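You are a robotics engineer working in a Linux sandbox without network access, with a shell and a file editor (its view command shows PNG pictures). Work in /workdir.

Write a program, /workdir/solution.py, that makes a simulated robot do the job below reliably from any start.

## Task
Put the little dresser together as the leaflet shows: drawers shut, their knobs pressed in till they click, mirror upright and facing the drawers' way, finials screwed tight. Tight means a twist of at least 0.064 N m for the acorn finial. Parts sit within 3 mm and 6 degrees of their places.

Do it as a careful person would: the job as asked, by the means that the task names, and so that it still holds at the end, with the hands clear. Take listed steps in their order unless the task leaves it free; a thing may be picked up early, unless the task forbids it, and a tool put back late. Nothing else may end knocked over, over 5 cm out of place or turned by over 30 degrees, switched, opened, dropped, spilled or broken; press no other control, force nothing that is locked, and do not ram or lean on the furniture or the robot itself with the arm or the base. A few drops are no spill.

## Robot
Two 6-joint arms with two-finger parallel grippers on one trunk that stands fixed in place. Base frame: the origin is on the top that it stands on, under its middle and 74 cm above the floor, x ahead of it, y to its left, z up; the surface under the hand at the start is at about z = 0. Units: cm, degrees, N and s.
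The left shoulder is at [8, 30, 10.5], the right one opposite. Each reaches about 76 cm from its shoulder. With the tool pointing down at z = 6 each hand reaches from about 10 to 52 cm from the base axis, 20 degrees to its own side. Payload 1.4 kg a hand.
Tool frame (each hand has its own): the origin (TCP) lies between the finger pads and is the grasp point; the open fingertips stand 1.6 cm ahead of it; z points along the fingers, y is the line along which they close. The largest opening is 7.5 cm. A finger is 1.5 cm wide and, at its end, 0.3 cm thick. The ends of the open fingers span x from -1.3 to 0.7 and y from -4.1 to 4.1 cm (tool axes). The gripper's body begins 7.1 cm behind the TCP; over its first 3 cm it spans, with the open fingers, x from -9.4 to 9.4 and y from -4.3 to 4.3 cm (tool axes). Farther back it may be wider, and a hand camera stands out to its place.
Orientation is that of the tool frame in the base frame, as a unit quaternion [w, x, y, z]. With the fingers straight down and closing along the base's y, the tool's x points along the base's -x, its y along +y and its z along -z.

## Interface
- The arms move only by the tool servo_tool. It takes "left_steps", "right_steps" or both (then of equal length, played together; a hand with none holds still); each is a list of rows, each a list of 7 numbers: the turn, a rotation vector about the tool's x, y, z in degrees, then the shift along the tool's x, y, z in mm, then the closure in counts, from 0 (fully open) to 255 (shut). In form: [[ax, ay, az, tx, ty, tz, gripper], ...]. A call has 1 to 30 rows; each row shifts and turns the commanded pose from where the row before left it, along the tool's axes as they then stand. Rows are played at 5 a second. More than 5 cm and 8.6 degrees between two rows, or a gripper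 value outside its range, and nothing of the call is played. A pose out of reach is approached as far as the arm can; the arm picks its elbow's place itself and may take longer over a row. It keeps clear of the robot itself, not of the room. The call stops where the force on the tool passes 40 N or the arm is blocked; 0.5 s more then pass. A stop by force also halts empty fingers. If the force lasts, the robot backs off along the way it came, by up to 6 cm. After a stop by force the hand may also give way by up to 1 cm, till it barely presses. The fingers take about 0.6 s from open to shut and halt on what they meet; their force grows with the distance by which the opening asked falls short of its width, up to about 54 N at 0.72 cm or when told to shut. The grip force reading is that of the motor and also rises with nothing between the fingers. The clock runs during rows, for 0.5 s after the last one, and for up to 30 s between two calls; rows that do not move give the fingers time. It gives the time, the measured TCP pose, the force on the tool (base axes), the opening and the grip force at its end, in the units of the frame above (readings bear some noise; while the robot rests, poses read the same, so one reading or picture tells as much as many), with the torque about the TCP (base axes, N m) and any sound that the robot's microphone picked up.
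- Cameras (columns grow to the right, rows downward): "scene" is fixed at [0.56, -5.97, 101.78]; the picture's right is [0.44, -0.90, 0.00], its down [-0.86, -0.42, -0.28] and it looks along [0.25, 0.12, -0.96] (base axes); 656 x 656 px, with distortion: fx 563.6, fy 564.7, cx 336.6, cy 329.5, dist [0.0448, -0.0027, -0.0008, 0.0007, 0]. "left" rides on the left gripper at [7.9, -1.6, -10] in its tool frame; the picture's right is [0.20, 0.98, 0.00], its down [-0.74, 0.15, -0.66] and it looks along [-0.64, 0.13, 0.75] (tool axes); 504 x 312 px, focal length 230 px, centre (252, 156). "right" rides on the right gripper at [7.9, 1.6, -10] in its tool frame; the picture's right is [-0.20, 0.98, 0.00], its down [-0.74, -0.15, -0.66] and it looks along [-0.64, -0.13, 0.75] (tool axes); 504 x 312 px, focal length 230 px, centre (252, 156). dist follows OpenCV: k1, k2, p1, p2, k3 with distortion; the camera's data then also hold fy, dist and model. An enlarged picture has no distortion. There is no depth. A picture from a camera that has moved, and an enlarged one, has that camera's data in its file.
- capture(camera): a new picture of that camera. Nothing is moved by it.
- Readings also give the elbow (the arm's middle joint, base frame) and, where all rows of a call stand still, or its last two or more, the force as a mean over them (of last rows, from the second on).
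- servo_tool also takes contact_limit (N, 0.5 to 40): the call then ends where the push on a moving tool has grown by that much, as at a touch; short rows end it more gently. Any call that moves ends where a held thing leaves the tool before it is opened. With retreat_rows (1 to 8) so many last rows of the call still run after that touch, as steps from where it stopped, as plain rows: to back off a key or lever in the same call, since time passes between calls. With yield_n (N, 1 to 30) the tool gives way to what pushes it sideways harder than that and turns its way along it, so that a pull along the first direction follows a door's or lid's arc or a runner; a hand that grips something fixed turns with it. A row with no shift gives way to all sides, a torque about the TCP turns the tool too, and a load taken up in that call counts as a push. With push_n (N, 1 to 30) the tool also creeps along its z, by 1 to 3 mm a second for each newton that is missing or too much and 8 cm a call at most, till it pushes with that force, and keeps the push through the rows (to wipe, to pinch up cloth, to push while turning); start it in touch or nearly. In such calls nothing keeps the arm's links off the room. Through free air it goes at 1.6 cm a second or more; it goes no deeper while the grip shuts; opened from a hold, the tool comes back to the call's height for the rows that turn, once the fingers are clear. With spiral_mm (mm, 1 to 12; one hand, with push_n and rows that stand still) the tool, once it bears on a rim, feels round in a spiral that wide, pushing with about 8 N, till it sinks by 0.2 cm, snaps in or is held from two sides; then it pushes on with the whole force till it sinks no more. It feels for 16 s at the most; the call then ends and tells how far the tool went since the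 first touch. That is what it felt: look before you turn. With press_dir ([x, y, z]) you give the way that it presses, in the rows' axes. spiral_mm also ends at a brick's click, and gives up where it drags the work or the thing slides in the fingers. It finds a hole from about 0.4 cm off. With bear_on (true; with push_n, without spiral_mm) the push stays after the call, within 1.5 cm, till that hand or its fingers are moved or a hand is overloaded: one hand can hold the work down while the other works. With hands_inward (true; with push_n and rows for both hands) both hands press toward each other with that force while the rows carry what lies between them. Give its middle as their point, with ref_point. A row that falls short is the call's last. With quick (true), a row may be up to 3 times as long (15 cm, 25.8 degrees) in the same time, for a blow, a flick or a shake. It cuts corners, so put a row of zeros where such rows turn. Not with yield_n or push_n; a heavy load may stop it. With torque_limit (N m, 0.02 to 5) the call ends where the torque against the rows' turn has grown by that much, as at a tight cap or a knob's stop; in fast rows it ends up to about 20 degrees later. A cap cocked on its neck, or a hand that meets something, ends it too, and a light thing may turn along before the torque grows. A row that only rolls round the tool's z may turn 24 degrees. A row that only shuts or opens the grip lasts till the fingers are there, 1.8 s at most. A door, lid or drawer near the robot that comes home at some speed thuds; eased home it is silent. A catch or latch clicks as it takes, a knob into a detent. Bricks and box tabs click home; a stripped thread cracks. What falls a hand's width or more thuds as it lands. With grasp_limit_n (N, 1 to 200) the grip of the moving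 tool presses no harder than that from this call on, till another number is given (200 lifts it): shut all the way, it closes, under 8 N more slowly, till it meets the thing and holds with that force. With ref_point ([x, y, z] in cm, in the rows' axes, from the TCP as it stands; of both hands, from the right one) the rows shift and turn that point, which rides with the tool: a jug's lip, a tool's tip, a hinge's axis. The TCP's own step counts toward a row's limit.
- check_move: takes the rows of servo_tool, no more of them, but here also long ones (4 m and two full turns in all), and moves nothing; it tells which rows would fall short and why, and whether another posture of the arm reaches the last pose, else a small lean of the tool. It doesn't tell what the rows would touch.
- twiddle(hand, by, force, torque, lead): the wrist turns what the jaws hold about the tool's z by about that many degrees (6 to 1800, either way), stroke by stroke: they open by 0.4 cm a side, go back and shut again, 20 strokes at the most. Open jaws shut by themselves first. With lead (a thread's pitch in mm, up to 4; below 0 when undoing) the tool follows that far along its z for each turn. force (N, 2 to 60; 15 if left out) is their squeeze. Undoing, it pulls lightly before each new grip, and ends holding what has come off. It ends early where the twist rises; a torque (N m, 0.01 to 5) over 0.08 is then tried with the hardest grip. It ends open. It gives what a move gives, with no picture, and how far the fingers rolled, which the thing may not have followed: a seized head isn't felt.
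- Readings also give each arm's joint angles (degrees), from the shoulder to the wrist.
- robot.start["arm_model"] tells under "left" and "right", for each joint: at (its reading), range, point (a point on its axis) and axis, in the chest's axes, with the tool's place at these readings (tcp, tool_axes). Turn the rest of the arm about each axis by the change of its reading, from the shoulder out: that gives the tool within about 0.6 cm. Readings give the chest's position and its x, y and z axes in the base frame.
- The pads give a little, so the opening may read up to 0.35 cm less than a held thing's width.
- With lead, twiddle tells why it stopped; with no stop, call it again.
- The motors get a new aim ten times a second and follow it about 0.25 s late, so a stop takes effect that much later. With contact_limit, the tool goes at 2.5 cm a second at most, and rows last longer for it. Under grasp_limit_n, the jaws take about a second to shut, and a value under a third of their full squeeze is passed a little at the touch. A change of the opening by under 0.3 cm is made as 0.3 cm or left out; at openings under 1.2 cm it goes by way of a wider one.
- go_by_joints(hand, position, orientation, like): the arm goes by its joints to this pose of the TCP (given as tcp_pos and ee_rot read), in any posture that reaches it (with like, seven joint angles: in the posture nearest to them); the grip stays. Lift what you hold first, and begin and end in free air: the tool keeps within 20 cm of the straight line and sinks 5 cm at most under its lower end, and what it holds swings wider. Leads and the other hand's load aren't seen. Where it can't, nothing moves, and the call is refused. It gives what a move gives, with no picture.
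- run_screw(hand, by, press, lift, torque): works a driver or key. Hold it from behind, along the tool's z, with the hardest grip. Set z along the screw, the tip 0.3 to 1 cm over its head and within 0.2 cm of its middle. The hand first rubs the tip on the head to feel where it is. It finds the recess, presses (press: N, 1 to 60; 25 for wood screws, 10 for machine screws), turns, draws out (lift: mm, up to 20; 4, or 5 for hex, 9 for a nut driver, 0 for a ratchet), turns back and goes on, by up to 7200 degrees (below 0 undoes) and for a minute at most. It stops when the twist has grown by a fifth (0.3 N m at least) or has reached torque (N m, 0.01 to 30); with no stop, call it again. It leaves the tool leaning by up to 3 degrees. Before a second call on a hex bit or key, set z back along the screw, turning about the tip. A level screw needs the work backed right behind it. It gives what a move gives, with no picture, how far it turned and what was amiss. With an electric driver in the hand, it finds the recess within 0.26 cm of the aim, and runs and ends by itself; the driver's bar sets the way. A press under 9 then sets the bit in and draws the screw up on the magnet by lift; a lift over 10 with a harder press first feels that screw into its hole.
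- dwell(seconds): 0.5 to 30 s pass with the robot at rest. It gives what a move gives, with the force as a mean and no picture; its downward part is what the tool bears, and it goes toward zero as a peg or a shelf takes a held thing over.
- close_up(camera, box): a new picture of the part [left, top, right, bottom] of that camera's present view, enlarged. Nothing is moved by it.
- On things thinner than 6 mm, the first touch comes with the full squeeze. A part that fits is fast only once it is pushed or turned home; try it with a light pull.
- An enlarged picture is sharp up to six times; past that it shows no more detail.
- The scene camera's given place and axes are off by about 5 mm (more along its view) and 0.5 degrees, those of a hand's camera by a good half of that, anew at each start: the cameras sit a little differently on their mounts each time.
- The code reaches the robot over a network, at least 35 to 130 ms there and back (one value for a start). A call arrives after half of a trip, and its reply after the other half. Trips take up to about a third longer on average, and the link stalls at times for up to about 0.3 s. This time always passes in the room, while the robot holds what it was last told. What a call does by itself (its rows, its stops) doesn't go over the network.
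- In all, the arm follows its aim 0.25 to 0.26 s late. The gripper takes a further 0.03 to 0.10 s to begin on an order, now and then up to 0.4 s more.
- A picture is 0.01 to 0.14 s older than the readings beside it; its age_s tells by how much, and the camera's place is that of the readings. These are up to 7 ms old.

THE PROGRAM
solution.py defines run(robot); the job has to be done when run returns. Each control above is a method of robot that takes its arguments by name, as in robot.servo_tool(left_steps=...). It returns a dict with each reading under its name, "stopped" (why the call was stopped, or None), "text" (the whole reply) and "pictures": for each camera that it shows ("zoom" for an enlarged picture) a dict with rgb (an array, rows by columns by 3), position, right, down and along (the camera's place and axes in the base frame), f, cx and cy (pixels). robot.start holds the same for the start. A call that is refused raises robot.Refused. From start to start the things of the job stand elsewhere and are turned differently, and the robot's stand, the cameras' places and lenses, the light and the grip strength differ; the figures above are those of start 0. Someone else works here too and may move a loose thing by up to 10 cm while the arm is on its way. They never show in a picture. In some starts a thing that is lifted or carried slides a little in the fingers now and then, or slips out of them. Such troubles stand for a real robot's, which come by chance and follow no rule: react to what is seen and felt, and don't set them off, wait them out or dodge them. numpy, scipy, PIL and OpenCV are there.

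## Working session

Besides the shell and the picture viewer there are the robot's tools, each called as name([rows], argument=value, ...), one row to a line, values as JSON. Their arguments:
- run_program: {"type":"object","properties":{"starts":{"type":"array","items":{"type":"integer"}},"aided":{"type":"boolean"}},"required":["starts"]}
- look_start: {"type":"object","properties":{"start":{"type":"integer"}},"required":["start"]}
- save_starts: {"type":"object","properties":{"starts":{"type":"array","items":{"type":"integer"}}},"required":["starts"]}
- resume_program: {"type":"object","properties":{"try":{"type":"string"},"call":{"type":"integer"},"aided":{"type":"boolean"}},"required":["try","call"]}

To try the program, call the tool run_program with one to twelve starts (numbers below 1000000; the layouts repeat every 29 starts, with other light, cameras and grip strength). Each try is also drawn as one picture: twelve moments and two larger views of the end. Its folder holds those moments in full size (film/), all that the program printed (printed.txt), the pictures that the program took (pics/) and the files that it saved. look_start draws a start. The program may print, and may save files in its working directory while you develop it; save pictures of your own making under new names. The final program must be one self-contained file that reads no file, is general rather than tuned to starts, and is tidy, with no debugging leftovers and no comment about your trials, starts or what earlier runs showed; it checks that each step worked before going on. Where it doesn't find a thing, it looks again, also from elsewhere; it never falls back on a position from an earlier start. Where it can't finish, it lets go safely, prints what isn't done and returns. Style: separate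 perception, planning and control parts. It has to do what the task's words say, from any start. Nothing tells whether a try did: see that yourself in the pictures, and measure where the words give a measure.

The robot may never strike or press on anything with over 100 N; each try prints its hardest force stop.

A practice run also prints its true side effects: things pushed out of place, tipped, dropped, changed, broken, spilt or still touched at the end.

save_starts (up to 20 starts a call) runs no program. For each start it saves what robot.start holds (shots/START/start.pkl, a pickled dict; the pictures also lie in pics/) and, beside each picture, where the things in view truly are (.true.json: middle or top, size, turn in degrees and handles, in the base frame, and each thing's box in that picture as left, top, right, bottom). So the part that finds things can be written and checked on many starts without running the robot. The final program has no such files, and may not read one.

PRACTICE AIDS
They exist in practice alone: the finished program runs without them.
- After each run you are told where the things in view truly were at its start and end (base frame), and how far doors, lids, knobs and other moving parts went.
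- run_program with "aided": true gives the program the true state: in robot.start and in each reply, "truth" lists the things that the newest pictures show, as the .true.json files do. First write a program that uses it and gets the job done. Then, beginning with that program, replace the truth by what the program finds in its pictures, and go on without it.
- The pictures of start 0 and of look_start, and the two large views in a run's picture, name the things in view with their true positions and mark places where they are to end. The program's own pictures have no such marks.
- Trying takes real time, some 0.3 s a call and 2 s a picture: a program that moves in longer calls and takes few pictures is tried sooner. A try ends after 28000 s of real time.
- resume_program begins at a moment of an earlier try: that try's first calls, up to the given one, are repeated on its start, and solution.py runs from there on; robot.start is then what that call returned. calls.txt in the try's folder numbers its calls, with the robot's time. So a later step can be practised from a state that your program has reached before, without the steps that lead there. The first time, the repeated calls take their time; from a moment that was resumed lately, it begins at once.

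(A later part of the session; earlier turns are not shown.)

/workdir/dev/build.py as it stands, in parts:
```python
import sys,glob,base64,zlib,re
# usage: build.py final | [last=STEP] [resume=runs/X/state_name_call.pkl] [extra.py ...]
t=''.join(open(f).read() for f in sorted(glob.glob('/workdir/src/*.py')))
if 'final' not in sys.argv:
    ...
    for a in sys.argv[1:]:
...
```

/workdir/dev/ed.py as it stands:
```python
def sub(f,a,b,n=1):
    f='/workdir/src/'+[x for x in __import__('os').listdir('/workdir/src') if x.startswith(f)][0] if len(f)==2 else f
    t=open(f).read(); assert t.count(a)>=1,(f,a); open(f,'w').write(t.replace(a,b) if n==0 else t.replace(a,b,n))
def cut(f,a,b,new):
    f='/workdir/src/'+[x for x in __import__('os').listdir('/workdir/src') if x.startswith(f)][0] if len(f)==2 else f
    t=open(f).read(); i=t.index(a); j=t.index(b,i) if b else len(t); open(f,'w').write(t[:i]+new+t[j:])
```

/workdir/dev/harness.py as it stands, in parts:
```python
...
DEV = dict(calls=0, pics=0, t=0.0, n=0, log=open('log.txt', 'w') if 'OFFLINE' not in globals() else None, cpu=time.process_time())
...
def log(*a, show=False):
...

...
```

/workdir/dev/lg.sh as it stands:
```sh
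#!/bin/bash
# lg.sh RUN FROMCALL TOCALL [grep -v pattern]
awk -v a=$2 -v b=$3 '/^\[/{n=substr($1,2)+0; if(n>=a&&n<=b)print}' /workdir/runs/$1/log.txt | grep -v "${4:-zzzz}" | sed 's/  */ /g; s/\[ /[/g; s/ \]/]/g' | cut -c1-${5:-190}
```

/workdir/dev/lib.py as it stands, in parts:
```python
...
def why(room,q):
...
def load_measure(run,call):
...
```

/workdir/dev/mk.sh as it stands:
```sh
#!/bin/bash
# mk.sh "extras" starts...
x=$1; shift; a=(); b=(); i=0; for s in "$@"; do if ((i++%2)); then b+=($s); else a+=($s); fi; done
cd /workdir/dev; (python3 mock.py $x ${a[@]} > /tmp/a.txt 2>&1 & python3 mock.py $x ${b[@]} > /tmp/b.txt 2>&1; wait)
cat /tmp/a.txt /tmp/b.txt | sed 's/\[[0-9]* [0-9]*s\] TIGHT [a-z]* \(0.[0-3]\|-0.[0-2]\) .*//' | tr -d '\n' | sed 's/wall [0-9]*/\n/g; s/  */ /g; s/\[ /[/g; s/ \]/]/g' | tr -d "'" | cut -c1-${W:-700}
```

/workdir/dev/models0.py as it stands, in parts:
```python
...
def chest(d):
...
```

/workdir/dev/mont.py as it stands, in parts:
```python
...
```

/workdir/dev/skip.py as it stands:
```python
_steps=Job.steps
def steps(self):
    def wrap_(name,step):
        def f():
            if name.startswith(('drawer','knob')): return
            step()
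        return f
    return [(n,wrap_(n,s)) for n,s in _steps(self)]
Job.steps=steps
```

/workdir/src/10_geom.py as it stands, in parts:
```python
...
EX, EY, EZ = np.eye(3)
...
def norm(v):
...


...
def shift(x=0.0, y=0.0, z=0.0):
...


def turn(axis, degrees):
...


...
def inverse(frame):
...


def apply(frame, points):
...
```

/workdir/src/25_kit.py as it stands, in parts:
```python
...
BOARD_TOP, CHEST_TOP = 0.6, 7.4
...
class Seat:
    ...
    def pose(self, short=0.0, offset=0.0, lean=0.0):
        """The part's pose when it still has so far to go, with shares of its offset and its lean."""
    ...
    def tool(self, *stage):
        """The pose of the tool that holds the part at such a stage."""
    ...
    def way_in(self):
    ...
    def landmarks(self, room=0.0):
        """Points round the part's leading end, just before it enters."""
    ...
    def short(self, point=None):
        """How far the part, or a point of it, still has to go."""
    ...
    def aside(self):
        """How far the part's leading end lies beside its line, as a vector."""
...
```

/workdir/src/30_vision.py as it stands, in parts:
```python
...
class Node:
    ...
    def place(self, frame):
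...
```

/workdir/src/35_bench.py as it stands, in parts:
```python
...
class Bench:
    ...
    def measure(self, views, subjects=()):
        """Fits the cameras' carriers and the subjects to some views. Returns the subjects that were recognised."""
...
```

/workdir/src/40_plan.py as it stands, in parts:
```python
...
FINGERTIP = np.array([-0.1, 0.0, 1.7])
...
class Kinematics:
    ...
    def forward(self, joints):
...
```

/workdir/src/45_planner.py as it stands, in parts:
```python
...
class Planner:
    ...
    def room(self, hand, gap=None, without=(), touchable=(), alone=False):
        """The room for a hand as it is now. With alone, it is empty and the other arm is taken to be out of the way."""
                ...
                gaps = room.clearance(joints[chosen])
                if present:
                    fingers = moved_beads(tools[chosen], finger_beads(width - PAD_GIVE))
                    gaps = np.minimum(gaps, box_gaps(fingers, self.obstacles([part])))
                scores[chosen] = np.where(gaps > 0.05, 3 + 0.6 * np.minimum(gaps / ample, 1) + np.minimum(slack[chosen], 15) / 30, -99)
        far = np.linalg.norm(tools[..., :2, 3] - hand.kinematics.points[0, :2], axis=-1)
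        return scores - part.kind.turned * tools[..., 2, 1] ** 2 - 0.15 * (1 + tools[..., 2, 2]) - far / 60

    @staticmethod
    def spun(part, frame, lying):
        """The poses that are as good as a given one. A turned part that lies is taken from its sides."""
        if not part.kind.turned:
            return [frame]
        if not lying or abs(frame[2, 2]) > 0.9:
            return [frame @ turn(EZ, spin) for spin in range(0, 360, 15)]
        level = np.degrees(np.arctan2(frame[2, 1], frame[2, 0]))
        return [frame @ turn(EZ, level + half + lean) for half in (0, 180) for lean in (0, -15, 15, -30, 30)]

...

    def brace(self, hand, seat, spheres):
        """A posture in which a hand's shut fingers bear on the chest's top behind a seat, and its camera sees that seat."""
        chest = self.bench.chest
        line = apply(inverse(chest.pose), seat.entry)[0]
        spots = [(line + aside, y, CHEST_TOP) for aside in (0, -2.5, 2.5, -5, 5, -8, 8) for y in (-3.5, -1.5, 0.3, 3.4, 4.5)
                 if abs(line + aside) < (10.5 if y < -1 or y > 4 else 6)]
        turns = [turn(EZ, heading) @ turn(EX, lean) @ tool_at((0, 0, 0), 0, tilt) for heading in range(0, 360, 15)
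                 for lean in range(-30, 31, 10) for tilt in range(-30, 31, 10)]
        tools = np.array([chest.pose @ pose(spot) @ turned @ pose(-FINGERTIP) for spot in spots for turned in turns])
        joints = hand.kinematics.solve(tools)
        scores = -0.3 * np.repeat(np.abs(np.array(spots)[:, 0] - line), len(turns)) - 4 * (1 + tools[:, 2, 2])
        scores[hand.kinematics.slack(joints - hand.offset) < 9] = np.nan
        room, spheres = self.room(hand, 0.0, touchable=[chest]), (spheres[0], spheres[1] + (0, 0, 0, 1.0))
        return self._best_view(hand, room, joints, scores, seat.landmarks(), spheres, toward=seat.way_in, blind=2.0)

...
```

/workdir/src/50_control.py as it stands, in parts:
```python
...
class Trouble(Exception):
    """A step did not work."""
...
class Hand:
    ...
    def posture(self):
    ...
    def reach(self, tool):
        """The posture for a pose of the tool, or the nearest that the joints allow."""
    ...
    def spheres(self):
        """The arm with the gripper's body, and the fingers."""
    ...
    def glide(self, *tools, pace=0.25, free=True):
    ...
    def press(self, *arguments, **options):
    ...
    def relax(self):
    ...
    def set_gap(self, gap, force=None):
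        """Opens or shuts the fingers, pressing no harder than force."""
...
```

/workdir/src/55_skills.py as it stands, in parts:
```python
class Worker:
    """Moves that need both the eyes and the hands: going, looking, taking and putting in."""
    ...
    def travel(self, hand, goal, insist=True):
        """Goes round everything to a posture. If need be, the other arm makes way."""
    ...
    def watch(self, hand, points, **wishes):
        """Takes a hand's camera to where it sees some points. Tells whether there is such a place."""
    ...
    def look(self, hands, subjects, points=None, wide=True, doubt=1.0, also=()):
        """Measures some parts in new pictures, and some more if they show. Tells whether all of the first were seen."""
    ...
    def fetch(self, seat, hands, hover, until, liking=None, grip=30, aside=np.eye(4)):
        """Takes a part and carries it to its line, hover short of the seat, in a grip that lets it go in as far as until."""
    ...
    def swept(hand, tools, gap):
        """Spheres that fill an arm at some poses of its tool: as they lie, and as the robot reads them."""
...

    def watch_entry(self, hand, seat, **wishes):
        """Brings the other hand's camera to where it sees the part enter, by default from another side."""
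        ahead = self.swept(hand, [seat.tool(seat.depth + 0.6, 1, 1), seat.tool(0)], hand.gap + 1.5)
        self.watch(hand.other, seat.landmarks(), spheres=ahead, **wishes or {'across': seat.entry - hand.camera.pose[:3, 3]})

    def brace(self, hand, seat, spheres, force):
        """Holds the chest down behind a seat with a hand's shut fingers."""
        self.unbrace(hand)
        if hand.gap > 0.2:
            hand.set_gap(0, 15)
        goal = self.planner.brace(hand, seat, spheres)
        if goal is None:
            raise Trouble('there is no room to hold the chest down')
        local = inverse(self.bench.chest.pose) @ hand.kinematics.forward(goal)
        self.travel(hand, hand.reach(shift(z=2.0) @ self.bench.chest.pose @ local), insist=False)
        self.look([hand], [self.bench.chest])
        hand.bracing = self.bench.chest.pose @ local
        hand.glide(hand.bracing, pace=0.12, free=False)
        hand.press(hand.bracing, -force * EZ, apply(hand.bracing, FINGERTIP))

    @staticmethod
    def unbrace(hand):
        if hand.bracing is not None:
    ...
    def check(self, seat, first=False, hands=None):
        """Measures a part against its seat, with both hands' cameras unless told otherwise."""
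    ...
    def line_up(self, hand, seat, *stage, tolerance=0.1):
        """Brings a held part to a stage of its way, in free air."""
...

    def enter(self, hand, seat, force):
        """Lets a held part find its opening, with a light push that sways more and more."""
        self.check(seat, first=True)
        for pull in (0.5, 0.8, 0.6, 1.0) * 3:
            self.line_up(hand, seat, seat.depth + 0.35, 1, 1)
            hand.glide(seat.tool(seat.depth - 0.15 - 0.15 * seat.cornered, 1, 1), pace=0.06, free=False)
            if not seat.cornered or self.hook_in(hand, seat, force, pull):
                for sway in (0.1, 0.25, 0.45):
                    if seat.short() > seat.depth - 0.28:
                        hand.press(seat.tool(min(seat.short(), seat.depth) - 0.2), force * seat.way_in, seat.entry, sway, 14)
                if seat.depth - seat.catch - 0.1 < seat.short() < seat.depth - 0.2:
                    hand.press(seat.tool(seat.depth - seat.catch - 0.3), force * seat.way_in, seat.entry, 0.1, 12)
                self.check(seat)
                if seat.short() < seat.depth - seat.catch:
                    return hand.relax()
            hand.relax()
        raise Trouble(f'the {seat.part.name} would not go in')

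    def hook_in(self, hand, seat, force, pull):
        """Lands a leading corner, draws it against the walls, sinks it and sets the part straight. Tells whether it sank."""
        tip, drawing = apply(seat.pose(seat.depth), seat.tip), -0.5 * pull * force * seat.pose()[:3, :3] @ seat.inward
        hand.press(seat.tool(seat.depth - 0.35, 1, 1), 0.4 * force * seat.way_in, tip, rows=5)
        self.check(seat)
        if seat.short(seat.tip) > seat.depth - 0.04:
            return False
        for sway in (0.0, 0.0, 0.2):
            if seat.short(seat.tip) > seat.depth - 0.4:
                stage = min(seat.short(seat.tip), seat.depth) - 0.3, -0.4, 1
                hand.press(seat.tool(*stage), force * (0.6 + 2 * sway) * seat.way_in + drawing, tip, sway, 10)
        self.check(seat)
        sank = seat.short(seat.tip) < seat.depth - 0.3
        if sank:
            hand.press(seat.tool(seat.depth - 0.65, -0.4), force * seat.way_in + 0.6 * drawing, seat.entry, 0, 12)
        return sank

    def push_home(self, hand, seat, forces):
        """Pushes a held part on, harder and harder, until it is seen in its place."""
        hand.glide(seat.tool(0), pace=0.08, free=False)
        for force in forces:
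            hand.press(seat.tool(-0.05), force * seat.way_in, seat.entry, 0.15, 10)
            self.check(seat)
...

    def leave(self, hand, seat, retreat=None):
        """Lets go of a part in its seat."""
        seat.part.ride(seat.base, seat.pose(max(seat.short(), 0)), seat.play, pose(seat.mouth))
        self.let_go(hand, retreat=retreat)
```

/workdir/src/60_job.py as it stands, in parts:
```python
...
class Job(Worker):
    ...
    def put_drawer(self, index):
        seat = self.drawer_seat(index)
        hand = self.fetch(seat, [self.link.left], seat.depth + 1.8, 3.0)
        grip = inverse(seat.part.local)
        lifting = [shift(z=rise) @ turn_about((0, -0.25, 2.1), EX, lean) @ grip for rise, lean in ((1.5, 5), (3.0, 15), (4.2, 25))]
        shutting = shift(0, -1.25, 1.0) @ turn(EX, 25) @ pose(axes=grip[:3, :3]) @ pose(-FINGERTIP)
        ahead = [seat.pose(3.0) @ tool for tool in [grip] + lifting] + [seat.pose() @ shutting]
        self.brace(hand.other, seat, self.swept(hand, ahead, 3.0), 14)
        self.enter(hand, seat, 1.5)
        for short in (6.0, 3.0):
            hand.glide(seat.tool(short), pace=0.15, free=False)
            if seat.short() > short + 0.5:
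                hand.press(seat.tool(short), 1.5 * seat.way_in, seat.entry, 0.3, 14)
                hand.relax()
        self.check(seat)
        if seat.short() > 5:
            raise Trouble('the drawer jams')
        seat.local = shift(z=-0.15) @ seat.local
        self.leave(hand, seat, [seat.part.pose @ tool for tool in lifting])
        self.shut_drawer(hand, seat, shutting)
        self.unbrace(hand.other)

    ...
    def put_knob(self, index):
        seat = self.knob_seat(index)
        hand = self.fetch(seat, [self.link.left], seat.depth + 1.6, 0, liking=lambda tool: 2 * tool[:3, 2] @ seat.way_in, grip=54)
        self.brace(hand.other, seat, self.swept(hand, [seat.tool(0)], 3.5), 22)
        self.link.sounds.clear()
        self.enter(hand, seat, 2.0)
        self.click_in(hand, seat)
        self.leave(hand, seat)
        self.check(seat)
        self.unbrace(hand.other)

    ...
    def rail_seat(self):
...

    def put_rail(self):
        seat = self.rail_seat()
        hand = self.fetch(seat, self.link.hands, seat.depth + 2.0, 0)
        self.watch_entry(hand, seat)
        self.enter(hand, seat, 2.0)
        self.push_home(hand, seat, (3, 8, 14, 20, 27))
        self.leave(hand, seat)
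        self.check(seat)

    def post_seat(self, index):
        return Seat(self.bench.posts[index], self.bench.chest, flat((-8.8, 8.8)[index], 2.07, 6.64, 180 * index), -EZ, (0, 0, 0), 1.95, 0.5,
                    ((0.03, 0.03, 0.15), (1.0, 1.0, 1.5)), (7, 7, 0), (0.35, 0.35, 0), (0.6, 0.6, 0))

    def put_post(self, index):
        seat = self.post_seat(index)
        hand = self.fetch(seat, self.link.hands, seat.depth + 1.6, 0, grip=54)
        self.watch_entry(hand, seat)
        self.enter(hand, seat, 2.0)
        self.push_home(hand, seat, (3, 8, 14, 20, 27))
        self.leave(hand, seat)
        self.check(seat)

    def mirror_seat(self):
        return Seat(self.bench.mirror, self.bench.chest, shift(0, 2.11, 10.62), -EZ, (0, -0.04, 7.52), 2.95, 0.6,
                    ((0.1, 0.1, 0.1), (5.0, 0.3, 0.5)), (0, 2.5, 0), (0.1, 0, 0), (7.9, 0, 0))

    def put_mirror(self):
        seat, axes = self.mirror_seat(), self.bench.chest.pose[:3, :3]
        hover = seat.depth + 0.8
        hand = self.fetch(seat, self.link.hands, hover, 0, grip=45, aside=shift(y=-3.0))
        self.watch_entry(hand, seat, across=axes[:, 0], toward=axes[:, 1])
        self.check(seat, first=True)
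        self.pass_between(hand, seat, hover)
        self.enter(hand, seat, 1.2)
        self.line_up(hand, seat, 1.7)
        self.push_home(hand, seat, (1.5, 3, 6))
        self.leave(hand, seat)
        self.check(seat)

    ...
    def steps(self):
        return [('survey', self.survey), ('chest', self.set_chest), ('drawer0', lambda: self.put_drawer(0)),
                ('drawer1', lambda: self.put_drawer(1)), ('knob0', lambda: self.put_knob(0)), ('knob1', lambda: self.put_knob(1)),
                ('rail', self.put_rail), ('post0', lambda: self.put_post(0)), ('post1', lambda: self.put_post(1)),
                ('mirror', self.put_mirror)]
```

```bash
cd /workdir; dev/lg.sh 029_start11 70 72 'gap\|travel\|glide' 190; cd dev; cat ov.py; python3 ov.py 029_start11 72,28 1.4 2
```

```text
[70 96s] press right [0. -0. -0.8] () moved [-0.08 0.03 -0.06] turned [0.3 -0.1 0.2]
[72 96s] measure 2 rail ev 0.79/377 mv 0.15/0.2 chest ev 0.69/293 mv 0.02/0.0 hands 0.01/0.0 0.12/0.2 cpu 0.3
[72 96s] check rail in -0.46 tip -0.09 aside [0.26 0.37 0.] turn [11.3 -2.8 0.1]
from lib import *
# ov.py RUN CALL[,CALL..] [up] [cols] [raw]
DEV['verbose']=True
ims=[]; up=float(sys.argv[3]) if len(sys.argv)>3 else 1
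for c in sys.argv[2].split(','):
    job,views,subs=load_measure(sys.argv[1],int(c)); B=job.bench
    B.measure(views,subs)
    for v in views:
        im=cv2.resize(v.rgb,None,fx=up,fy=up,interpolation=cv2.INTER_CUBIC)
        if 'raw' not in sys.argv: im=draw(v,B.known(),B.scene(),up,im)
        cv2.putText(im,v.meta['file'],(3,12),0,0.45,(0,255,255)); ims.append(im)
mont(ims,int(sys.argv[4]) if len(sys.argv)>4 else 2,'/workdir/dev/m.png')
[0 0s]   measure 2 rail ev 0.79/377 mv 0.15/0.2 chest ev 0.69/293 mv 0.02/0.0 hands 0.01/0.0 0.12/0.2 cpu 0.4
[0 0s]   measure 4 rail ev 0.78/633 mv 0.90/1.0 chest ev 0.76/676 mv 0.09/0.2 hands 0.31/0.3 0.94/1.0 cpu 1.0
```

View /workdir/dev/m.png

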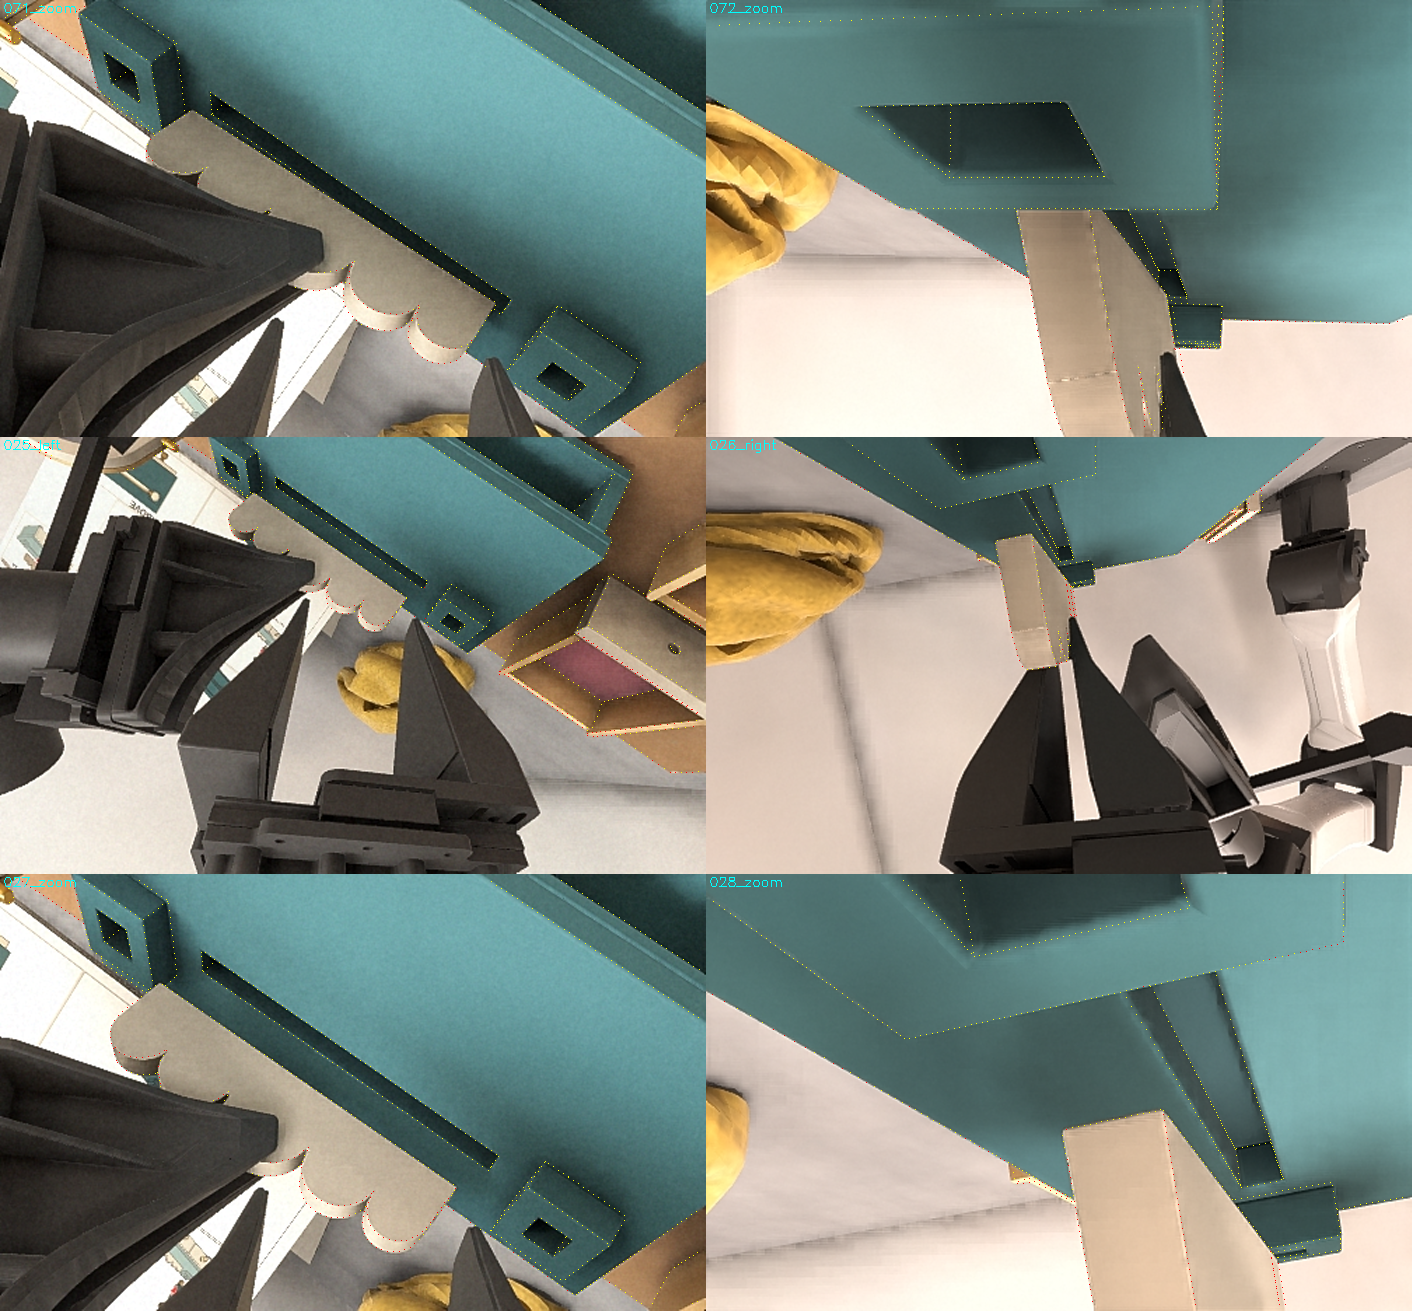

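```bash
cd /workdir/dev; cat > t1.py <<'E'
from lib import *
for run,c in (('029_start11',72),('029_start4',592),('029_start4',424),('029_start0',84)):
    job,views,subs=load_measure(run,c); B=job.bench; B.measure(views,subs)
    h=job.link.right; room=job.planner.room(h); print(run,c,h.posture.round(0),'z',h.pose[:3,2],'cam in chest',apply(inverse(B.chest.pose),h.camera.pose[:3,3]),'tcp',apply(inverse(B.chest.pose),h.pose[:3,3]))
    why(room,h.posture); print(h.load.local.round(2)[:3], h.push)
E
python3 t1.py; cd ..; dev/lg.sh 029_start0 173 208 'glide' 170;  dev/lg.sh 029_start17 305 323 'glide\|measure' 170
```

```text
029_start11 72 [ 36.   9.  19. -68.  37.  49.] z [ 0.07  0.79 -0.61] cam in chest [13.06  0.48 10.22] tcp [ 0.79  1.9  10.92]
arm [2.5, 2.5, 2.5, 2.5, 2.5, 2.5, 2.5, 2.5, 2.5, 2.5, 2.5] other [10.3] self [-7.4]
gripper [2.5, 2.5, 2.5, 2.4, 2.5, 2.5, 2.5, 2.5, 2.5, 2.5, 2.5] other [2.7] self [25.3]
fingers [2.5, 2.5, 2.5, 2.0, 2.5, 2.5, 2.5, 2.5, 2.5, 2.5, 2.5] other [2.2] self [32.]
[[ 0.58 -0.   -0.81  2.1 ]
 [-0.01 -1.   -0.    0.08]
 [-0.81  0.01 -0.58  2.34]] [0. 0. 0. 0. 0. 0.]
029_start4 592 [ 30.  -1.   5. -38.  36.  51.] z [ 0.1   0.73 -0.67] cam in chest [23.32 -0.98 20.62] tcp [10.16  1.12 19.87]
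arm [2.5, 2.5, 2.5, 2.5, 2.5, 2.5, 2.5, 2.5, 2.5, 2.5, 2.5, 2.5] other [15.6] self [-7.4]
gripper [2.5, 2.5, 2.5, 2.5, 2.5, 2.5, 2.5, 2.5, 2.5, 2.5, 2.5, 2.5] other [7.2] self [20.8]
fingers [2.5, 2.5, 2.5, 2.5, 2.5, 2.5, 2.5, 2.5, 2.5, 2.5, 2.5, 2.5] other [4.6] self [27.2]
[[-0.76 -0.01 -0.64  7.05]
 [-0.01  1.    0.   -0.03]
 [ 0.64  0.01 -0.76  8.95]] [0. 0. 0. 0. 0. 0.]
029_start4 424 [ 50.  21. -16. -52.  24.  29.] z [ 0.13  0.77 -0.62] cam in chest [ 5.53 -1.14 19.63] tcp [-7.64  1.06 19.8 ]
arm [2.5, 2.5, 2.5, 2.5, 2.5, 2.5, 2.5, 2.5, 2.5, 2.5, 2.5, 2.5] other [19.7] self [-7.4]
gripper [2.5, 2.5, 2.5, 2.5, 2.5, 2.5, 2.5, 2.5, 2.5, 2.5, 2.5, 2.5] other [14.3] self [25.1]
fingers [2.5, 2.5, 2.5, 2.5, 2.5, 2.5, 2.5, 2.5, 2.5, 2.5, 2.5, 2.5] other [8.6] self [33.3]
[[ 0.72  0.   -0.69  7.73]
 [-0.   -1.   -0.   -0.02]
 [-0.69  0.   -0.72  8.28]] [0. 0. 0. 0. 0. 0.]
029_start0 84 [ 48.  20.  -3. -45.  10.  40.] z [ 0.19  0.47 -0.86] cam in chest [11.98 -1.05 15.32] tcp [ 0.15  1.73 10.73]
arm [2.5, 2.5, 2.5, 2.5, 2.5, 2.5, 2.5, 2.5, 2.5, 2.5, 2.5, 2.5, 2.5] other [4.9] self [-7.4]
gripper [2.5, 2.5, 2.5, 2.5, 2.5, 2.5, 2.5, 2.5, 2.5, 2.5, 1.9, 2.5, 2.5] other [2.8] self [22.3]
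fingers [2.5, 2.5, 2.5, 1.6, 2.5, 2.5, 2.5, 2.5, 2.5, 2.5, 2.5, 2.5, 2.5] other [4.2] self [31.2]
[[ 0.91 -0.   -0.42  0.97]
 [-0.01 -1.   -0.01  0.02]
 [-0.42  0.01 -0.91  2.95]] [0. 0. 0. 0. 0. 0.]
[173 271s] ENTERED rail tries 2 calls 40
[175 275s] press right [0. 0. -3.] (0.15, 10) moved [-0.16 0.12 -0.22] turned [-0.2 -0.7 0.3]
[177 275s] measure 2 rail ev 0.76/313 mv 0.05/0.2 chest ev 0.81/311 mv 0.04/0.0 hands 0.00/0.0 0.05/0.1 cpu 0.2
[177 275s] check rail in 0.84 tip 0.83 aside [-0.05 -0.05 -0.] turn [0.6 -0.1 0.2]
[180 279s] gap right 2.32 None -> 2.33 0.0
[183 281s] measure 2 rail ev 0.71/377 mv 0.07/0.3 chest ev 0.81/337 mv 0.02/0.2 hands 0.01/0.0 0.11/0.1 cpu 0.3
[183 281s] check rail in 0.86 tip 0.86 aside [-0.02 -0. -0.] turn [-0.1 0. 0.]
[183 281s] == post0
[183 281s] take post right z [-0. 0.71 -0.71] x [0. -0.71 -0.71] depth 0.3 score 6.76
[184 283s] gap right 2.98 None -> 3.02 0.0
[185 287s] travel right to [18.46 -17.57 15.56] q [18. -36. 36. -17. 42. 66.] left [-0.73 1.28 -0.87 1.03 1.36 0.06] cpu 0.1
[186 287s] measure 1 post ev 0.77/112 mv 0.04/1.1 hands 0.00/0.0 0.07/0.1 cpu 0.1
[188 290s] measure 1 post ev 0.68/220 mv 0.01/1.4 hands 0.00/0.0 0.10/0.4 cpu 0.2
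[191 295s] gap right 0 54 -> 1.5 53.8
[194 305s] travel right to [35.57 11.36 23.32] q [49. 34. -44. -27. 25. 29.] left [0.24 0.65 1.29 -1.07 -0.38 -0.34] cpu 0.1
[198 305s] measure 4 post ev 0.67/689 mv 0.30/0.8 chest ev 0.73/512 mv 0.04/0.1 hands 0.03/0.1 0.33/0.2 cpu 0.3
[198 305s] check post in -2.62 tip -2.61 aside [0.34 0.15 -0.] turn [0.4 0.2 -0.1]
[203 314s] measure 2 post ev 0.72/441 mv 0.20/0.3 chest ev 0.47/204 mv 0.17/0.2 hands 0.01/0.0 0.17/0.2 cpu 0.2
[203 314s] check post in 0.62 tip 0.74 aside [0.1 -0.05 -0.] turn [5.9 6.1 0.3]
[208 319s] measure 2 post ev 0.70/431 mv 0.13/0.1 chest ev 0.00/0 mv 0.00/0.0 ABSENT hands 0.01/0.0 0.13/0.1 cpu 0.5
[208 319s] check post in 0.21 tip 0.34 aside [0.23 0.07 -0.] turn [6.3 5.9 -0.]
[208 319s] FAILED post0 Trouble('the post or its seat is not where it was')
[208 319s] Traceback (most recent call last):
[208 319s] end pics 86 cpu 22 wall 789
[305 401s] check post in -0.46 tip -0.32 aside [-0.45 0.22 0.] turn [-6.7 -7.1 0.1]
[307 406s] press right [0. -0. -0.8] () moved [-0.03 -0. -0.06] turned [-0.1 -0. 0.]
[309 406s] check post in 0.02 tip 0.17 aside [-0.12 0.36 0.] turn [-7.2 -7. 0.]
[310 409s] press right [-0.6 -0.6 -1.2] (0.0, 10) moved [-0.24 -0.34 -0.02] turned [0. -0.4 -0.1]
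[311 411s] press right [-0.6 -0.6 -1.2] (0.0, 10) moved [-0.01 -0.01 0.] turned [0.1 -0.5 -0.1]
[312 414s] press right [-0.6 -0.6 -2.] (0.2, 10) moved [-0.46 -0.13 -0.18] turned [-0.1 0.1 -0.1]
[314 414s] check post in 0.27 tip 0.42 aside [0.32 -0.16 0.] turn [-6.9 -6.9 0.2]
[315 418s] press right [-0.3 -0.4 -2.] (0, 12) moved [-0.48 -0.54 -0.86] turned [-0.9 1.1 -0.1]
[317 418s] check post in 1.21 tip 1.19 aside [0.68 -0.33 -0.] turn [1.4 0.7 0.6]
[318 420s] ENTERED post tries 3 calls 70
[323 423s] check post in -0.06 tip -0.09 aside [0.35 -0.73 0.] turn [2.1 0.9 -0.1]
[323 423s] FAILED post1 Trouble('the post or its seat is not where it was')
[323 423s] Traceback (most recent call last):
[323 423s] end pics 145 cpu 30 wall 945
```

```bash
cd /workdir; for s in 0 4 17; do echo == $s; dev/lg.sh 029_start$s 0 999 'measure\|gap\|travel\|glide' 150 | grep -B1 -A4 'press.*\] (0.0, 10)' | grep -v '^--' | awk '/-0.8\] \(\)/{next} /check/{printf "%s %s tip %s aside %s %s turn %s %s; ", $1,$4,$8,$10,$11,$14,$15; if(p)print ""; p=0} /press/{p=1; match($0,/moved \[[^]]*\]/); printf "%s ", substr($0,RSTART+6,RLENGTH-6)}' | tr -d '[]' | cut -c1-200 | head -20; done
```

```text
== 0
56 rail tip 0.10 aside -0.36 0.25 turn 11.2 3.5; -0.3 -0.17 -0.11 -0.08 -0.28 -0.29 60 rail tip 0.45 aside 0.03 0. turn 11.5 3.2; 
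-0.01 -0.1 -0.11 -0.06 0.03 0.05 -0.06 0.1 -0.06 84 rail tip 0.10 aside -0.39 0.25 turn 11.1 3.4; 
-0.28 -0.24 -0.12 -0.12 -0.08 0.03 -0.05 -0.13 -0.27 89 rail tip 0.43 aside 0.03 -0.03 turn 11.7 3.5; 
0.06 -0.13 -0.33 -0.03 -0.06 -0.03 101 rail tip 0.10 aside -0.34 0.3 turn 11.1 3.4; 
-0.3 -0.44 -0.18 -0.09 0.07 -0.14 105 rail tip 0.39 aside 0.03 -0.01 turn 11.3 3.5; 
-0.61 -0.51 0.04 0.1 0.32 0.01 0.23 0.09 0.04 120 rail tip 0.11 aside -0.47 0.25 turn 11.1 3.5; 
-0.25 -0.2 -0.02 -0.14 -0.27 -0.14 -0.04 -0.02 -0.11 125 rail tip 0.39 aside 0.03 -0.04 turn 11.5 3.3; 
-0.03 -0.11 -0.25 -0.07 0.09 0.02 145 rail tip 0.10 aside -0.38 0.26 turn 11.2 3.7; 
-0.31 -0.26 -0.12 -0.02 -0.12 -0.05 -0.04 -0.1 -0.08 150 rail tip 0.38 aside 0.04 -0.01 turn 11.6 3.5; 
-0.05 -0.02 -0.26 -0.08 0.02 -0.15 163 rail tip 0.11 aside -0.26 0.23 turn 11.1 3.4; 
-0.22 -0.31 -0.28 -0. -0.01 -0.02 167 rail tip 0.44 aside 0.03 0.02 turn 11.8 3.; 
-0.11 -0.13 -0.21 -0.13 0.06 -0.07 0.09 0.01 -0.14 
== 4
55 rail tip 0.06 aside -0.43 0.25 turn 11. 3.4; -0.05 -0.01 -0.02 -0.11 -0.08 -0.02 -0.23 -0.39 -0.09 60 rail tip 0.19 aside 0.04 -0.07 turn 11.5 2.8; 
66 rail tip -0.29 aside -0.43 0.03 turn 10.6 3.1; 71 rail tip -0.17 aside -0.31 0.09 turn 10.6 3.1; 79 rail tip 0.07 aside -0.22 0.25 turn 11. 3.; 0.03 0.01 -0.02 -0.02 -0.03 -0.01 -0.14 0.08 0.01 84 
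90 rail tip -0.45 aside -0.38 0.23 turn 11.2 3.3; 94 rail tip 0.07 aside -0.39 0.16 turn 10.5 3.; 0.05 -0.11 0.01 -0.1 0.14 -0. -0.07 -0.06 -0.03 99 rail tip 0.10 aside -0.3 0.08 turn 11.2 3.8; 
105 rail tip -0.23 aside -0.39 0.19 turn 11.1 2.9; 109 rail tip 0.07 aside -0.4 0.2 turn 11.1 3.2; 0.03 0.04 0.01 -0.17 -0.21 -0.08 -0.03 -0.03 -0.02 114 rail tip 0.11 aside -0.2 0.02 turn 11.5 3.9; 
120 rail tip -0.42 aside -0.38 0.28 turn 11.3 3.1; 137 rail tip 0.07 aside -0.42 0.24 turn 11. 2.6; -0.08 -0.02 -0.05 0.03 -0.18 0.02 -0.33 -0.26 -0.36 142 rail tip 0.36 aside 0.03 -0.03 turn 11.5 2.8
-0.06 0.01 -0.8 145 rail tip 0.83 aside 0.04 -0.02 turn 0.3 0.1; 
165 rail tip 0.05 aside -0.38 0.21 turn 11.2 3.4; -0.2 -0.24 -0.07 -0.18 -0.13 -0.01 0. -0.03 0.05 170 rail tip 0.12 aside 0.05 -0.11 turn 11.6 3.5; 
176 rail tip -0.53 aside -0.55 0.23 turn 11.2 3.7; 181 rail tip 0.07 aside -0.15 0.02 turn 10.3 2.7; 200 rail tip 0.05 aside -0.4 0.26 turn 11. 3.4; -0.2 -0.22 -0.1 -0.05 0.05 0.05 -0.29 -0.15 -0.09 2
209 rail tip -0.46 aside -0.37 0.12 turn 11.1 3.6; 214 rail tip -0.45 aside -0.52 0.24 turn 11.1 3.5; 223 rail tip 0.04 aside -0.47 0.28 turn 11.1 3.6; -0.14 -0.19 -0.06 0. -0.05 -0. -0.56 -0.43 -0.35
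-0.1 -0.05 -0.76 231 rail tip 0.82 aside 0.03 -0.03 turn 0.1 0.1; 
273 rail tip 0.05 aside -0.4 0.31 turn 11.1 3.3; -0.21 -0.19 0.05 -0.05 -0.06 -0.09 -0.1 -0.18 -0.04 278 rail tip 0.15 aside 0.01 -0.04 turn 11.2 3.3; 
283 rail tip -0.44 aside -0.39 0.25 turn 11.3 3.5; 287 rail tip 0.04 aside -0.54 0.34 turn 11.2 3.6; -0.11 -0.14 -0.03 -0.2 -0.14 -0.03 -0.15 -0.04 -0.04 292 rail tip 0.11 aside -0.17 0.03 turn 11.2 3
297 rail tip -0.36 aside -0.32 0.18 turn 10.8 2.9; 301 rail tip 0.06 aside -0.35 0.2 turn 10.9 3.1; -0.08 -0.05 0.03 0.05 -0.06 -0.03 -0.28 -0.31 -0.36 306 rail tip 0.39 aside 0.02 -0.02 turn 11.3 2.9
-0.13 -0.05 -0.86 309 rail tip 0.81 aside 0.06 -0.02 turn 0.2 -0.1; 
355 post tip 0.06 aside -0.47 0.27 turn 7.3 7.3; -0.15 -0.1 -0.01 -0.28 -0.33 -0.1 -0.14 0.08 -0.19 360 post tip 0.38 aside 0.07 0.05 turn 7.4 7.1; 
0.12 -0.16 -0.57 363 post tip 1.05 aside 0.08 -0.04 turn 0.6 -0.3; 
387 post tip 0.05 aside -0.49 0.26 turn 6.9 7.5; -0. -0.15 -0.06 -0.14 -0.13 0.01 -0.13 -0.07 -0.11 392 post tip 0.08 aside -0.14 -0.03 turn 7.3 7.8; 
397 post tip -0.44 aside -0.33 0.25 turn 7.2 7.2; 401 post tip 0.07 aside -0.4 0.39 turn 7.2 7.2; -0.04 0.06 0.11 -0.06 -0.14 -0.06 -0.47 -0.48 -0.55 406 post tip 0.62 aside 0.03 0.01 turn 6.8 6.9; 
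-0.32 -0.24 -0.79 409 post tip 1.27 aside 0.08 -0.04 turn -0.5 -0.9; 
424 post tip 0.06 aside -0.43 0.44 turn 7.3 7.2; -0.24 -0.33 -0.02 -0.28 -0.21 -0.14 0.05 0.03 -0.29 429 post tip 0.48 aside 0.06 0.05 turn 7.5 7.3; 
== 17
42 rail tip 0.07 aside -0.37 0.3 turn 11.3 3.4; -0.21 -0.36 -0.09 0. 0. 0. -0.18 -0.07 -0.07 47 rail tip 0.25 aside 0.04 -0.06 turn 11.8 3.4; 
52 rail tip -0.39 aside -0.33 0.27 turn 11. 3.1; 56 rail tip 0.07 aside -0.38 0.33 turn 11.2 3.2; -0.13 -0.29 -0.05 -0.1 -0.09 -0.03 -0.3 -0.15 -0.27 61 rail tip 0.44 aside 0.03 -0.04 turn 11.3 2.9; 
0.01 -0.15 -0.71 64 rail tip 0.75 aside 0.04 -0.01 turn 0.4 -0.5; 
78 rail tip 0.11 aside -0.37 0.27 turn 11.3 3.5; -0.17 -0.24 -0.05 -0.12 -0.15 -0.12 -0.09 0. -0.17 83 rail tip 0.39 aside 0.2 -0.16 turn 11.5 3.; 
0.02 -0.14 -0.81 86 rail tip 0.73 aside 0.21 -0.06 turn 0.4 -0.3; 
102 rail tip 0.14 aside -0.31 0.2 turn 10.9 2.8; -0.02 -0.26 -0.31 105 rail tip 0.43 aside -0.15 0.01 turn 11.9 3.4; 
-0.03 -0.21 -0.77 108 rail tip 0.80 aside 0.05 -0.03 turn 0.6 -0.2; 
161 post tip 0.08 aside -0.53 0.33 turn 7.2 7.3; 0.01 -0.08 -0.05 -0.19 -0.31 0.05 -0.59 -0.41 -0.65 166 post tip 0.71 aside 0.04 0.12 turn 6.6 6.5; 
-0.27 -0.24 -0.61 169 post tip 1.16 aside 0.08 -0.04 turn -0.5 -1.1; 
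188 post tip 0.09 aside -0.37 0.48 turn 7.3 7.4; -0.09 -0.2 -0.01 -0.09 -0.03 -0.09 -0.42 -0.23 -0.46 193 post tip 0.72 aside 0.1 0.16 turn 7. 6.7; 
-0.02 -0.23 -0.27 196 post tip 0.86 aside 0.08 -0.04 turn -0.1 -0.5; 
216 post tip 0.10 aside -0.42 0.57 turn 7.5 7.4; -0.05 -0.07 0.06 -0.43 -0.32 -0.09 0.02 -0.13 -0.57 221 post tip 0.73 aside 0.11 0.18 turn 7.3 6.7; 
-0.01 -0.14 -0.57 224 post tip 1.15 aside 0.13 0.01 turn -0.3 -0.4; 
265 post tip 0.15 aside -0.4 0.44 turn -7.2 -7.1; -0.27 -0.41 -0.04 -0.23 -0.07 -0. 0. 0.03 0.03 270 post tip 0.21 aside 0.11 -0.08 turn -7.3 -7.2; 
275 post tip -0.61 aside -0.37 0.38 turn -7.1 -7.3; 280 post tip -0.28 aside -0.23 0.43 turn -7.4 -6.9; 287 post tip 0.14 aside -0.44 0.29 turn -6.8 -6.8; -0.27 -0.53 -0.02 -0.11 -0.06 -0.06 -0.1 0.03
296 post tip -0.43 aside -0.34 0.54 turn -7. -6.7; 301 post tip -0.25 aside -0.58 0.1 turn -6.8 -6.9; 309 post tip 0.17 aside -0.12 0.36 turn -7.2 -7.; -0.24 -0.34 -0.02 -0.01 -0.01 0. -0.46 -0.13 -0.
-0.48 -0.54 -0.86 317 post tip 1.19 aside 0.68 -0.33 turn 1.4 0.7; 
```

```bash
cd /workdir/dev; cat > e.py <<'E'
from ed import *
cut('55','    def enter(','    def leave(','''    def enter(self, hand, seat, force):
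        """Lets a held part find its opening, with a light push that sways more and more."""
        self.check(seat, first=True)
        for _ in range(8):
            self.line_up(hand, seat, seat.depth + 0.35, 1, 1)
            hand.glide(seat.tool(seat.depth - 0.15, 1, 1), pace=0.06, free=False)
            for sway in (0.1, 0.25, 0.45):
                if seat.short() > seat.depth - 0.28:
                    hand.press(seat.tool(min(seat.short(), seat.depth) - 0.2), force * seat.way_in, seat.entry, sway, 14)
            if seat.depth - seat.catch - 0.1 < seat.short() < seat.depth - 0.2:
                hand.press(seat.tool(seat.depth - seat.catch - 0.3), force * seat.way_in, seat.entry, 0.1, 12)
            if self.caught(hand, seat):
                return
        raise Trouble(f'the {seat.part.name} would not go in')

    def hook_in(self, hand, seat, force):
        """Lands a held part on its leading corner, draws that against the walls, sinks it and sets the part straight."""
        self.check(seat, first=True)
        for share in (0.3, 0.4, 0.22) * 3:
            self.line_up(hand, seat, seat.depth + 0.6, 1, 1, tolerance=0.12)
            tip, down = apply(seat.pose(seat.depth), seat.tip), force * seat.way_in
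            drawing = -share * force * seat.pose()[:3, :3] @ seat.inward
            hand.glide(seat.tool(seat.depth - 0.3, 1, 1), pace=0.06, free=False)
            hand.press(seat.tool(seat.depth - 0.35, 1, 1), 0.4 * down, tip, rows=5)
            hand.press(seat.tool(seat.depth - 0.4, -0.4, 1), 0.4 * down + drawing, tip, rows=10)
            for stage, sway in (((seat.depth - 0.6, -0.4, 1), 0.2), ((seat.depth - 0.7, -0.4, 0), 0.1)):
                if norm(seat.aside()) < 0.8:
                    hand.press(seat.tool(*stage), down + 0.8 * drawing, tip, sway, 14)
            if self.caught(hand, seat):
                return
        raise Trouble(f'the {seat.part.name} would not go in')

    def caught(self, hand, seat):
        """Tells whether a held part has found its opening. If not, it is drawn back."""
        self.check(seat)
        hand.relax()
        if seat.short() < seat.depth - seat.catch and norm(seat.aside()) < 0.5:
            return True
        hand.glide(pose((seat.short(seat.tip) - seat.depth - 0.5) * seat.way_in) @ hand.pose, pace=0.12, free=False)
        return False

    def push_home(self, hand, seat, forces):
        """Pushes a held part on, harder and harder, until it is seen in its place."""
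        hand.glide(seat.tool(0), pace=0.08, free=False)
        for force in forces:
            hand.press(seat.tool(-0.05), force * seat.way_in, seat.entry, 0.15, 10)
            self.check(seat)
            if seat.short() < (0.1 if force < 10 else 0.2):
                break
        hand.relax()
        if seat.short() > 0.3:
            raise Trouble(f'the {seat.part.name} would not go home')

''')
cut('55','    def watch_entry(','    @staticmethod\n    def unbrace','''    def watch_entry(self, hand, seat, **wishes):
        """Brings the other hand's camera to where it sees a held part enter."""
        ahead = self.swept(hand, [seat.tool(seat.depth + 0.6, 1, 1), seat.tool(0)], hand.gap + 1.5)
        self.watch(hand.other, seat.landmarks(), spheres=ahead, **wishes)

    def brace(self, hand, seat, spheres, force, **wishes):
        """Holds the chest down with a hand's shut fingers, clear of some spheres. Tells whether there is room to."""
        self.unbrace(hand)
        if hand.gap > 0.2:
            hand.set_gap(0, 15)
        goal = self.planner.brace(hand, seat, spheres, **wishes)
        if goal is None:
            return False
        local = inverse(self.bench.chest.pose) @ hand.kinematics.forward(goal)
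        self.travel(hand, hand.reach(shift(z=2.0) @ self.bench.chest.pose @ local), insist=False)
        self.look([hand], [self.bench.chest])
        hand.bracing = self.bench.chest.pose @ local
        hand.glide(hand.bracing, pace=0.12, free=False)
        hand.press(hand.bracing, -force * EZ, apply(hand.bracing, FINGERTIP))
        return True

''')
cut('45','    def brace(','        turns = [turn(EZ, heading)','''    def brace(self, hand, seat, spheres, blind=2.0, across=None):
        """A posture in which a hand's shut fingers bear on the chest's top and its camera sees a seat.

        For a seat in the front, the fingers stand behind it, so that a push there cannot turn the chest."""
        chest, frontal = self.bench.chest, abs(seat.way_in[2]) < 0.5
        line = apply(inverse(chest.pose), seat.entry)[0] * frontal
        spots = [(line + aside, y, CHEST_TOP) for aside in (0, -2.5, 2.5, -5, 5, -8, 8, -10, 10) for y in (-3.5, -1.5, 0.3, 3.4, 4.5)
                 if abs(line + aside) < (10.5 if y < -1 or y > 4 else 6) and (frontal or y < -1)]
''')
sub('45',"scores = -0.3 * np.repeat(np.abs(np.array(spots)[:, 0] - line), len(turns)) - 4","scores = -0.3 * frontal * np.repeat(np.abs(np.array(spots)[:, 0] - line), len(turns)) - 4")
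sub('45',"spheres, toward=seat.way_in, blind=2.0)","spheres, across, seat.way_in if frontal else None, blind)")
sub('60',"""        self.brace(hand.other, seat, self.swept(hand, ahead, 3.0), 14)
""","""        if not self.brace(hand.other, seat, self.swept(hand, ahead, 3.0), 14):
            raise Trouble('there is no room to hold the chest down')
""")
sub('60',"""        self.brace(hand.other, seat, self.swept(hand, [seat.tool(0)], 3.5), 22)
""","""        if not self.brace(hand.other, seat, self.swept(hand, [seat.tool(0)], 3.5), 22):
            raise Trouble('there is no room to hold the chest down')
""")
cut('60','    def put_rail(','    def post_seat','')
cut('60','    def put_post(','    def mirror_seat','''    def put_tenon(self, seat):
        """Sets the rail or a post into the chest's top, while the other hand holds the chest down and watches."""
        hand = self.fetch(seat, self.link.hands, seat.depth + 2.0, 0, grip=54)
        ahead = self.swept(hand, [seat.tool(seat.depth + 0.6, 1, 1), seat.tool(0)], hand.gap + 1.5)
        across = seat.entry - hand.camera.pose[:3, 3]
        braced = self.brace(hand.other, seat, ahead, 16, blind=5.0, across=across)
        if not braced:
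            self.watch_entry(hand, seat, across=across)
        self.hook_in(hand, seat, 5.0 if braced else 2.2)
        self.push_home(hand, seat, (5, 10, 15, 20, 27))
        self.leave(hand, seat)
        self.check(seat)
        self.unbrace(hand.other)

''')
sub('60',"('rail', self.put_rail), ('post0', lambda: self.put_post(0)), ('post1', lambda: self.put_post(1)),","('rail', lambda: self.put_tenon(self.rail_seat())), ('post0', lambda: self.put_tenon(self.post_seat(0))), ('post1', lambda: self.put_tenon(self.post_seat(1))),")
sub('60',"self.enter(hand, seat, 1.2)","self.hook_in(hand, seat, 1.5)")
E
python3 e.py; cat > rep.py <<'E'
_hook=Worker.hook_in
def hook(self,hand,seat,force):
    out=[]
    for k in range(2 if seat.part.name in ('rail','post') else 1):
        if k:
            hand.glide(seat.tool(seat.depth+1.0),pace=0.1,free=False)
        c=DEV['calls']; DEV['tries']=0; _hook(self,hand,seat,force); out.append(DEV['tries'])
    log('ENTERED',seat.part.name,force,out,show=True)
Worker.hook_in=hook
_caught=Worker.caught
def caught(self,*a):
    DEV['tries']=DEV.get('tries',0)+1; return _caught(self,*a)
Worker.caught=caught
E
cat showbrace.py; cd ..; W=330 dev/mk.sh "skip.py showbrace.py" 0 3 4 9 11 12 17 6
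```

```text
@around(Worker,'brace')
def _(old,self,hand,seat,*a,**k):
    old(self,hand,seat,*a,**k); l=inverse(self.bench.chest.pose)@hand.bracing
    print(' B',apply(l,FINGERTIP)[:2].round(1),'%.0f'%angle_between(l[:3,2],-EZ),end=';')
@around(Worker,'take')
def _(old,self,part,choice,*a,**k):
    print(' T',part.name,choice.hand.side[0],choice.grip.point[[0,2]],'%.0f'%angle_between((choice.start@choice.grip.tool)[:3,2],-EZ),end=';'); old(self,part,choice,*a,**k)
0 T chest l [-8.8 8.35] 0; T rail r [0. 2.6] 25; B [-8. -1.5] 30; T post r [0. 11.6] 45; B [-8. -3.5] 31; T post r [0. 11.6] 40; B [10. -3.5] 22; T mirror r [0. 13.6] 50;[124 299s] end pics 64 cpu 5 
 T chest l [8.8 8.35] 0; T chest l [-8.8 8.35] 0; T rail r [0. 2.6] 25; B [-8. -1.5] 30; T post r [0. 13.6] 55; B [-10. -3.5] 28; T post r [0. 11.6] 40; B [10. -3.5] 22; T mirror r [0. 13.6] 50;[132 320s] end pics 67 cpu 6 
 T chest l [-8.8 8.35] 0; T rail r [0. 2.6] 25; B [-8. -1.5] 28; T post r [0. 11.6] 45; B [-8. -3.5] 22; T post r [0. 11.6] 35; B [2.5 -1.5] 28; T mirror r [-3.5 12.99] 50;[126 313s] end pics 64 cpu 5 
 T chest l [-8.8 8.35] 0; T rail r [0. 2.6] 20; B [-8. -1.5] 30; T post r [0. 11.6] 45; B [-8. -3.5] 31; T post r [0. 13.7] 45; B [-5. -3.5] 22; T mirror l [1.5 13.49] 60;[128 311s] end pics 64 cpu 5 
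 T chest r [8.8 8.35] 0; T rail r [0. 2.6] 25; B [-8. -1.5] 30; T post r [0. 11.6] 45; B [-10. -3.5] 22; T post r [0. 11.6] 35; B [2.5 -1.5] 28; T mirror r [-3.5 12.99] 50;[125 310s] end pics 64 cpu 5 
 T chest r [8.8 8.35] 0; T chest l [-8.8 8.35] 0; T rail r [0. 2.6] 25; B [-8. -1.5] 30; T post r [0. 13.6] 55; B [-8. -3.5] 28; T post r [0. 11.6] 40; B [10. -3.5] 22; T mirror r [0. 13.6] 50;[132 314s] end pics 67 cpu 6 
 T chest l [-8.8 8.35] 0; T chest l [-8.8 8.35] 0; T rail r [0. 2.6] 25;[20 45s] TIGHT right -0.5 [travel, take, take] B [-8. -1.5] 30; T post r [0. 11.6] 45; B [-8. -3.5] 31; T post r [0. 11.6] 35; B [8. -3.5] 22; T mirror r [0. 13.6] 50;[132 320s] end pics 67 cpu 5 
 T chest r [8.8 8.35] 0; T rail r [0. 2.6] 25; B [-8. -1.5] 30; T post r [0. 13.6] 50; B [-10. -3.5] 28; T post r [0. 11.6] 40; B [10. -3.5] 22; T mirror r [0. 13.6] 50;[122 293s] end pics 64 cpu 6 
```

```bash
cd /workdir; python3 dev/build.py dev/skip.py dev/rep.py
```

```text
(no output)
```

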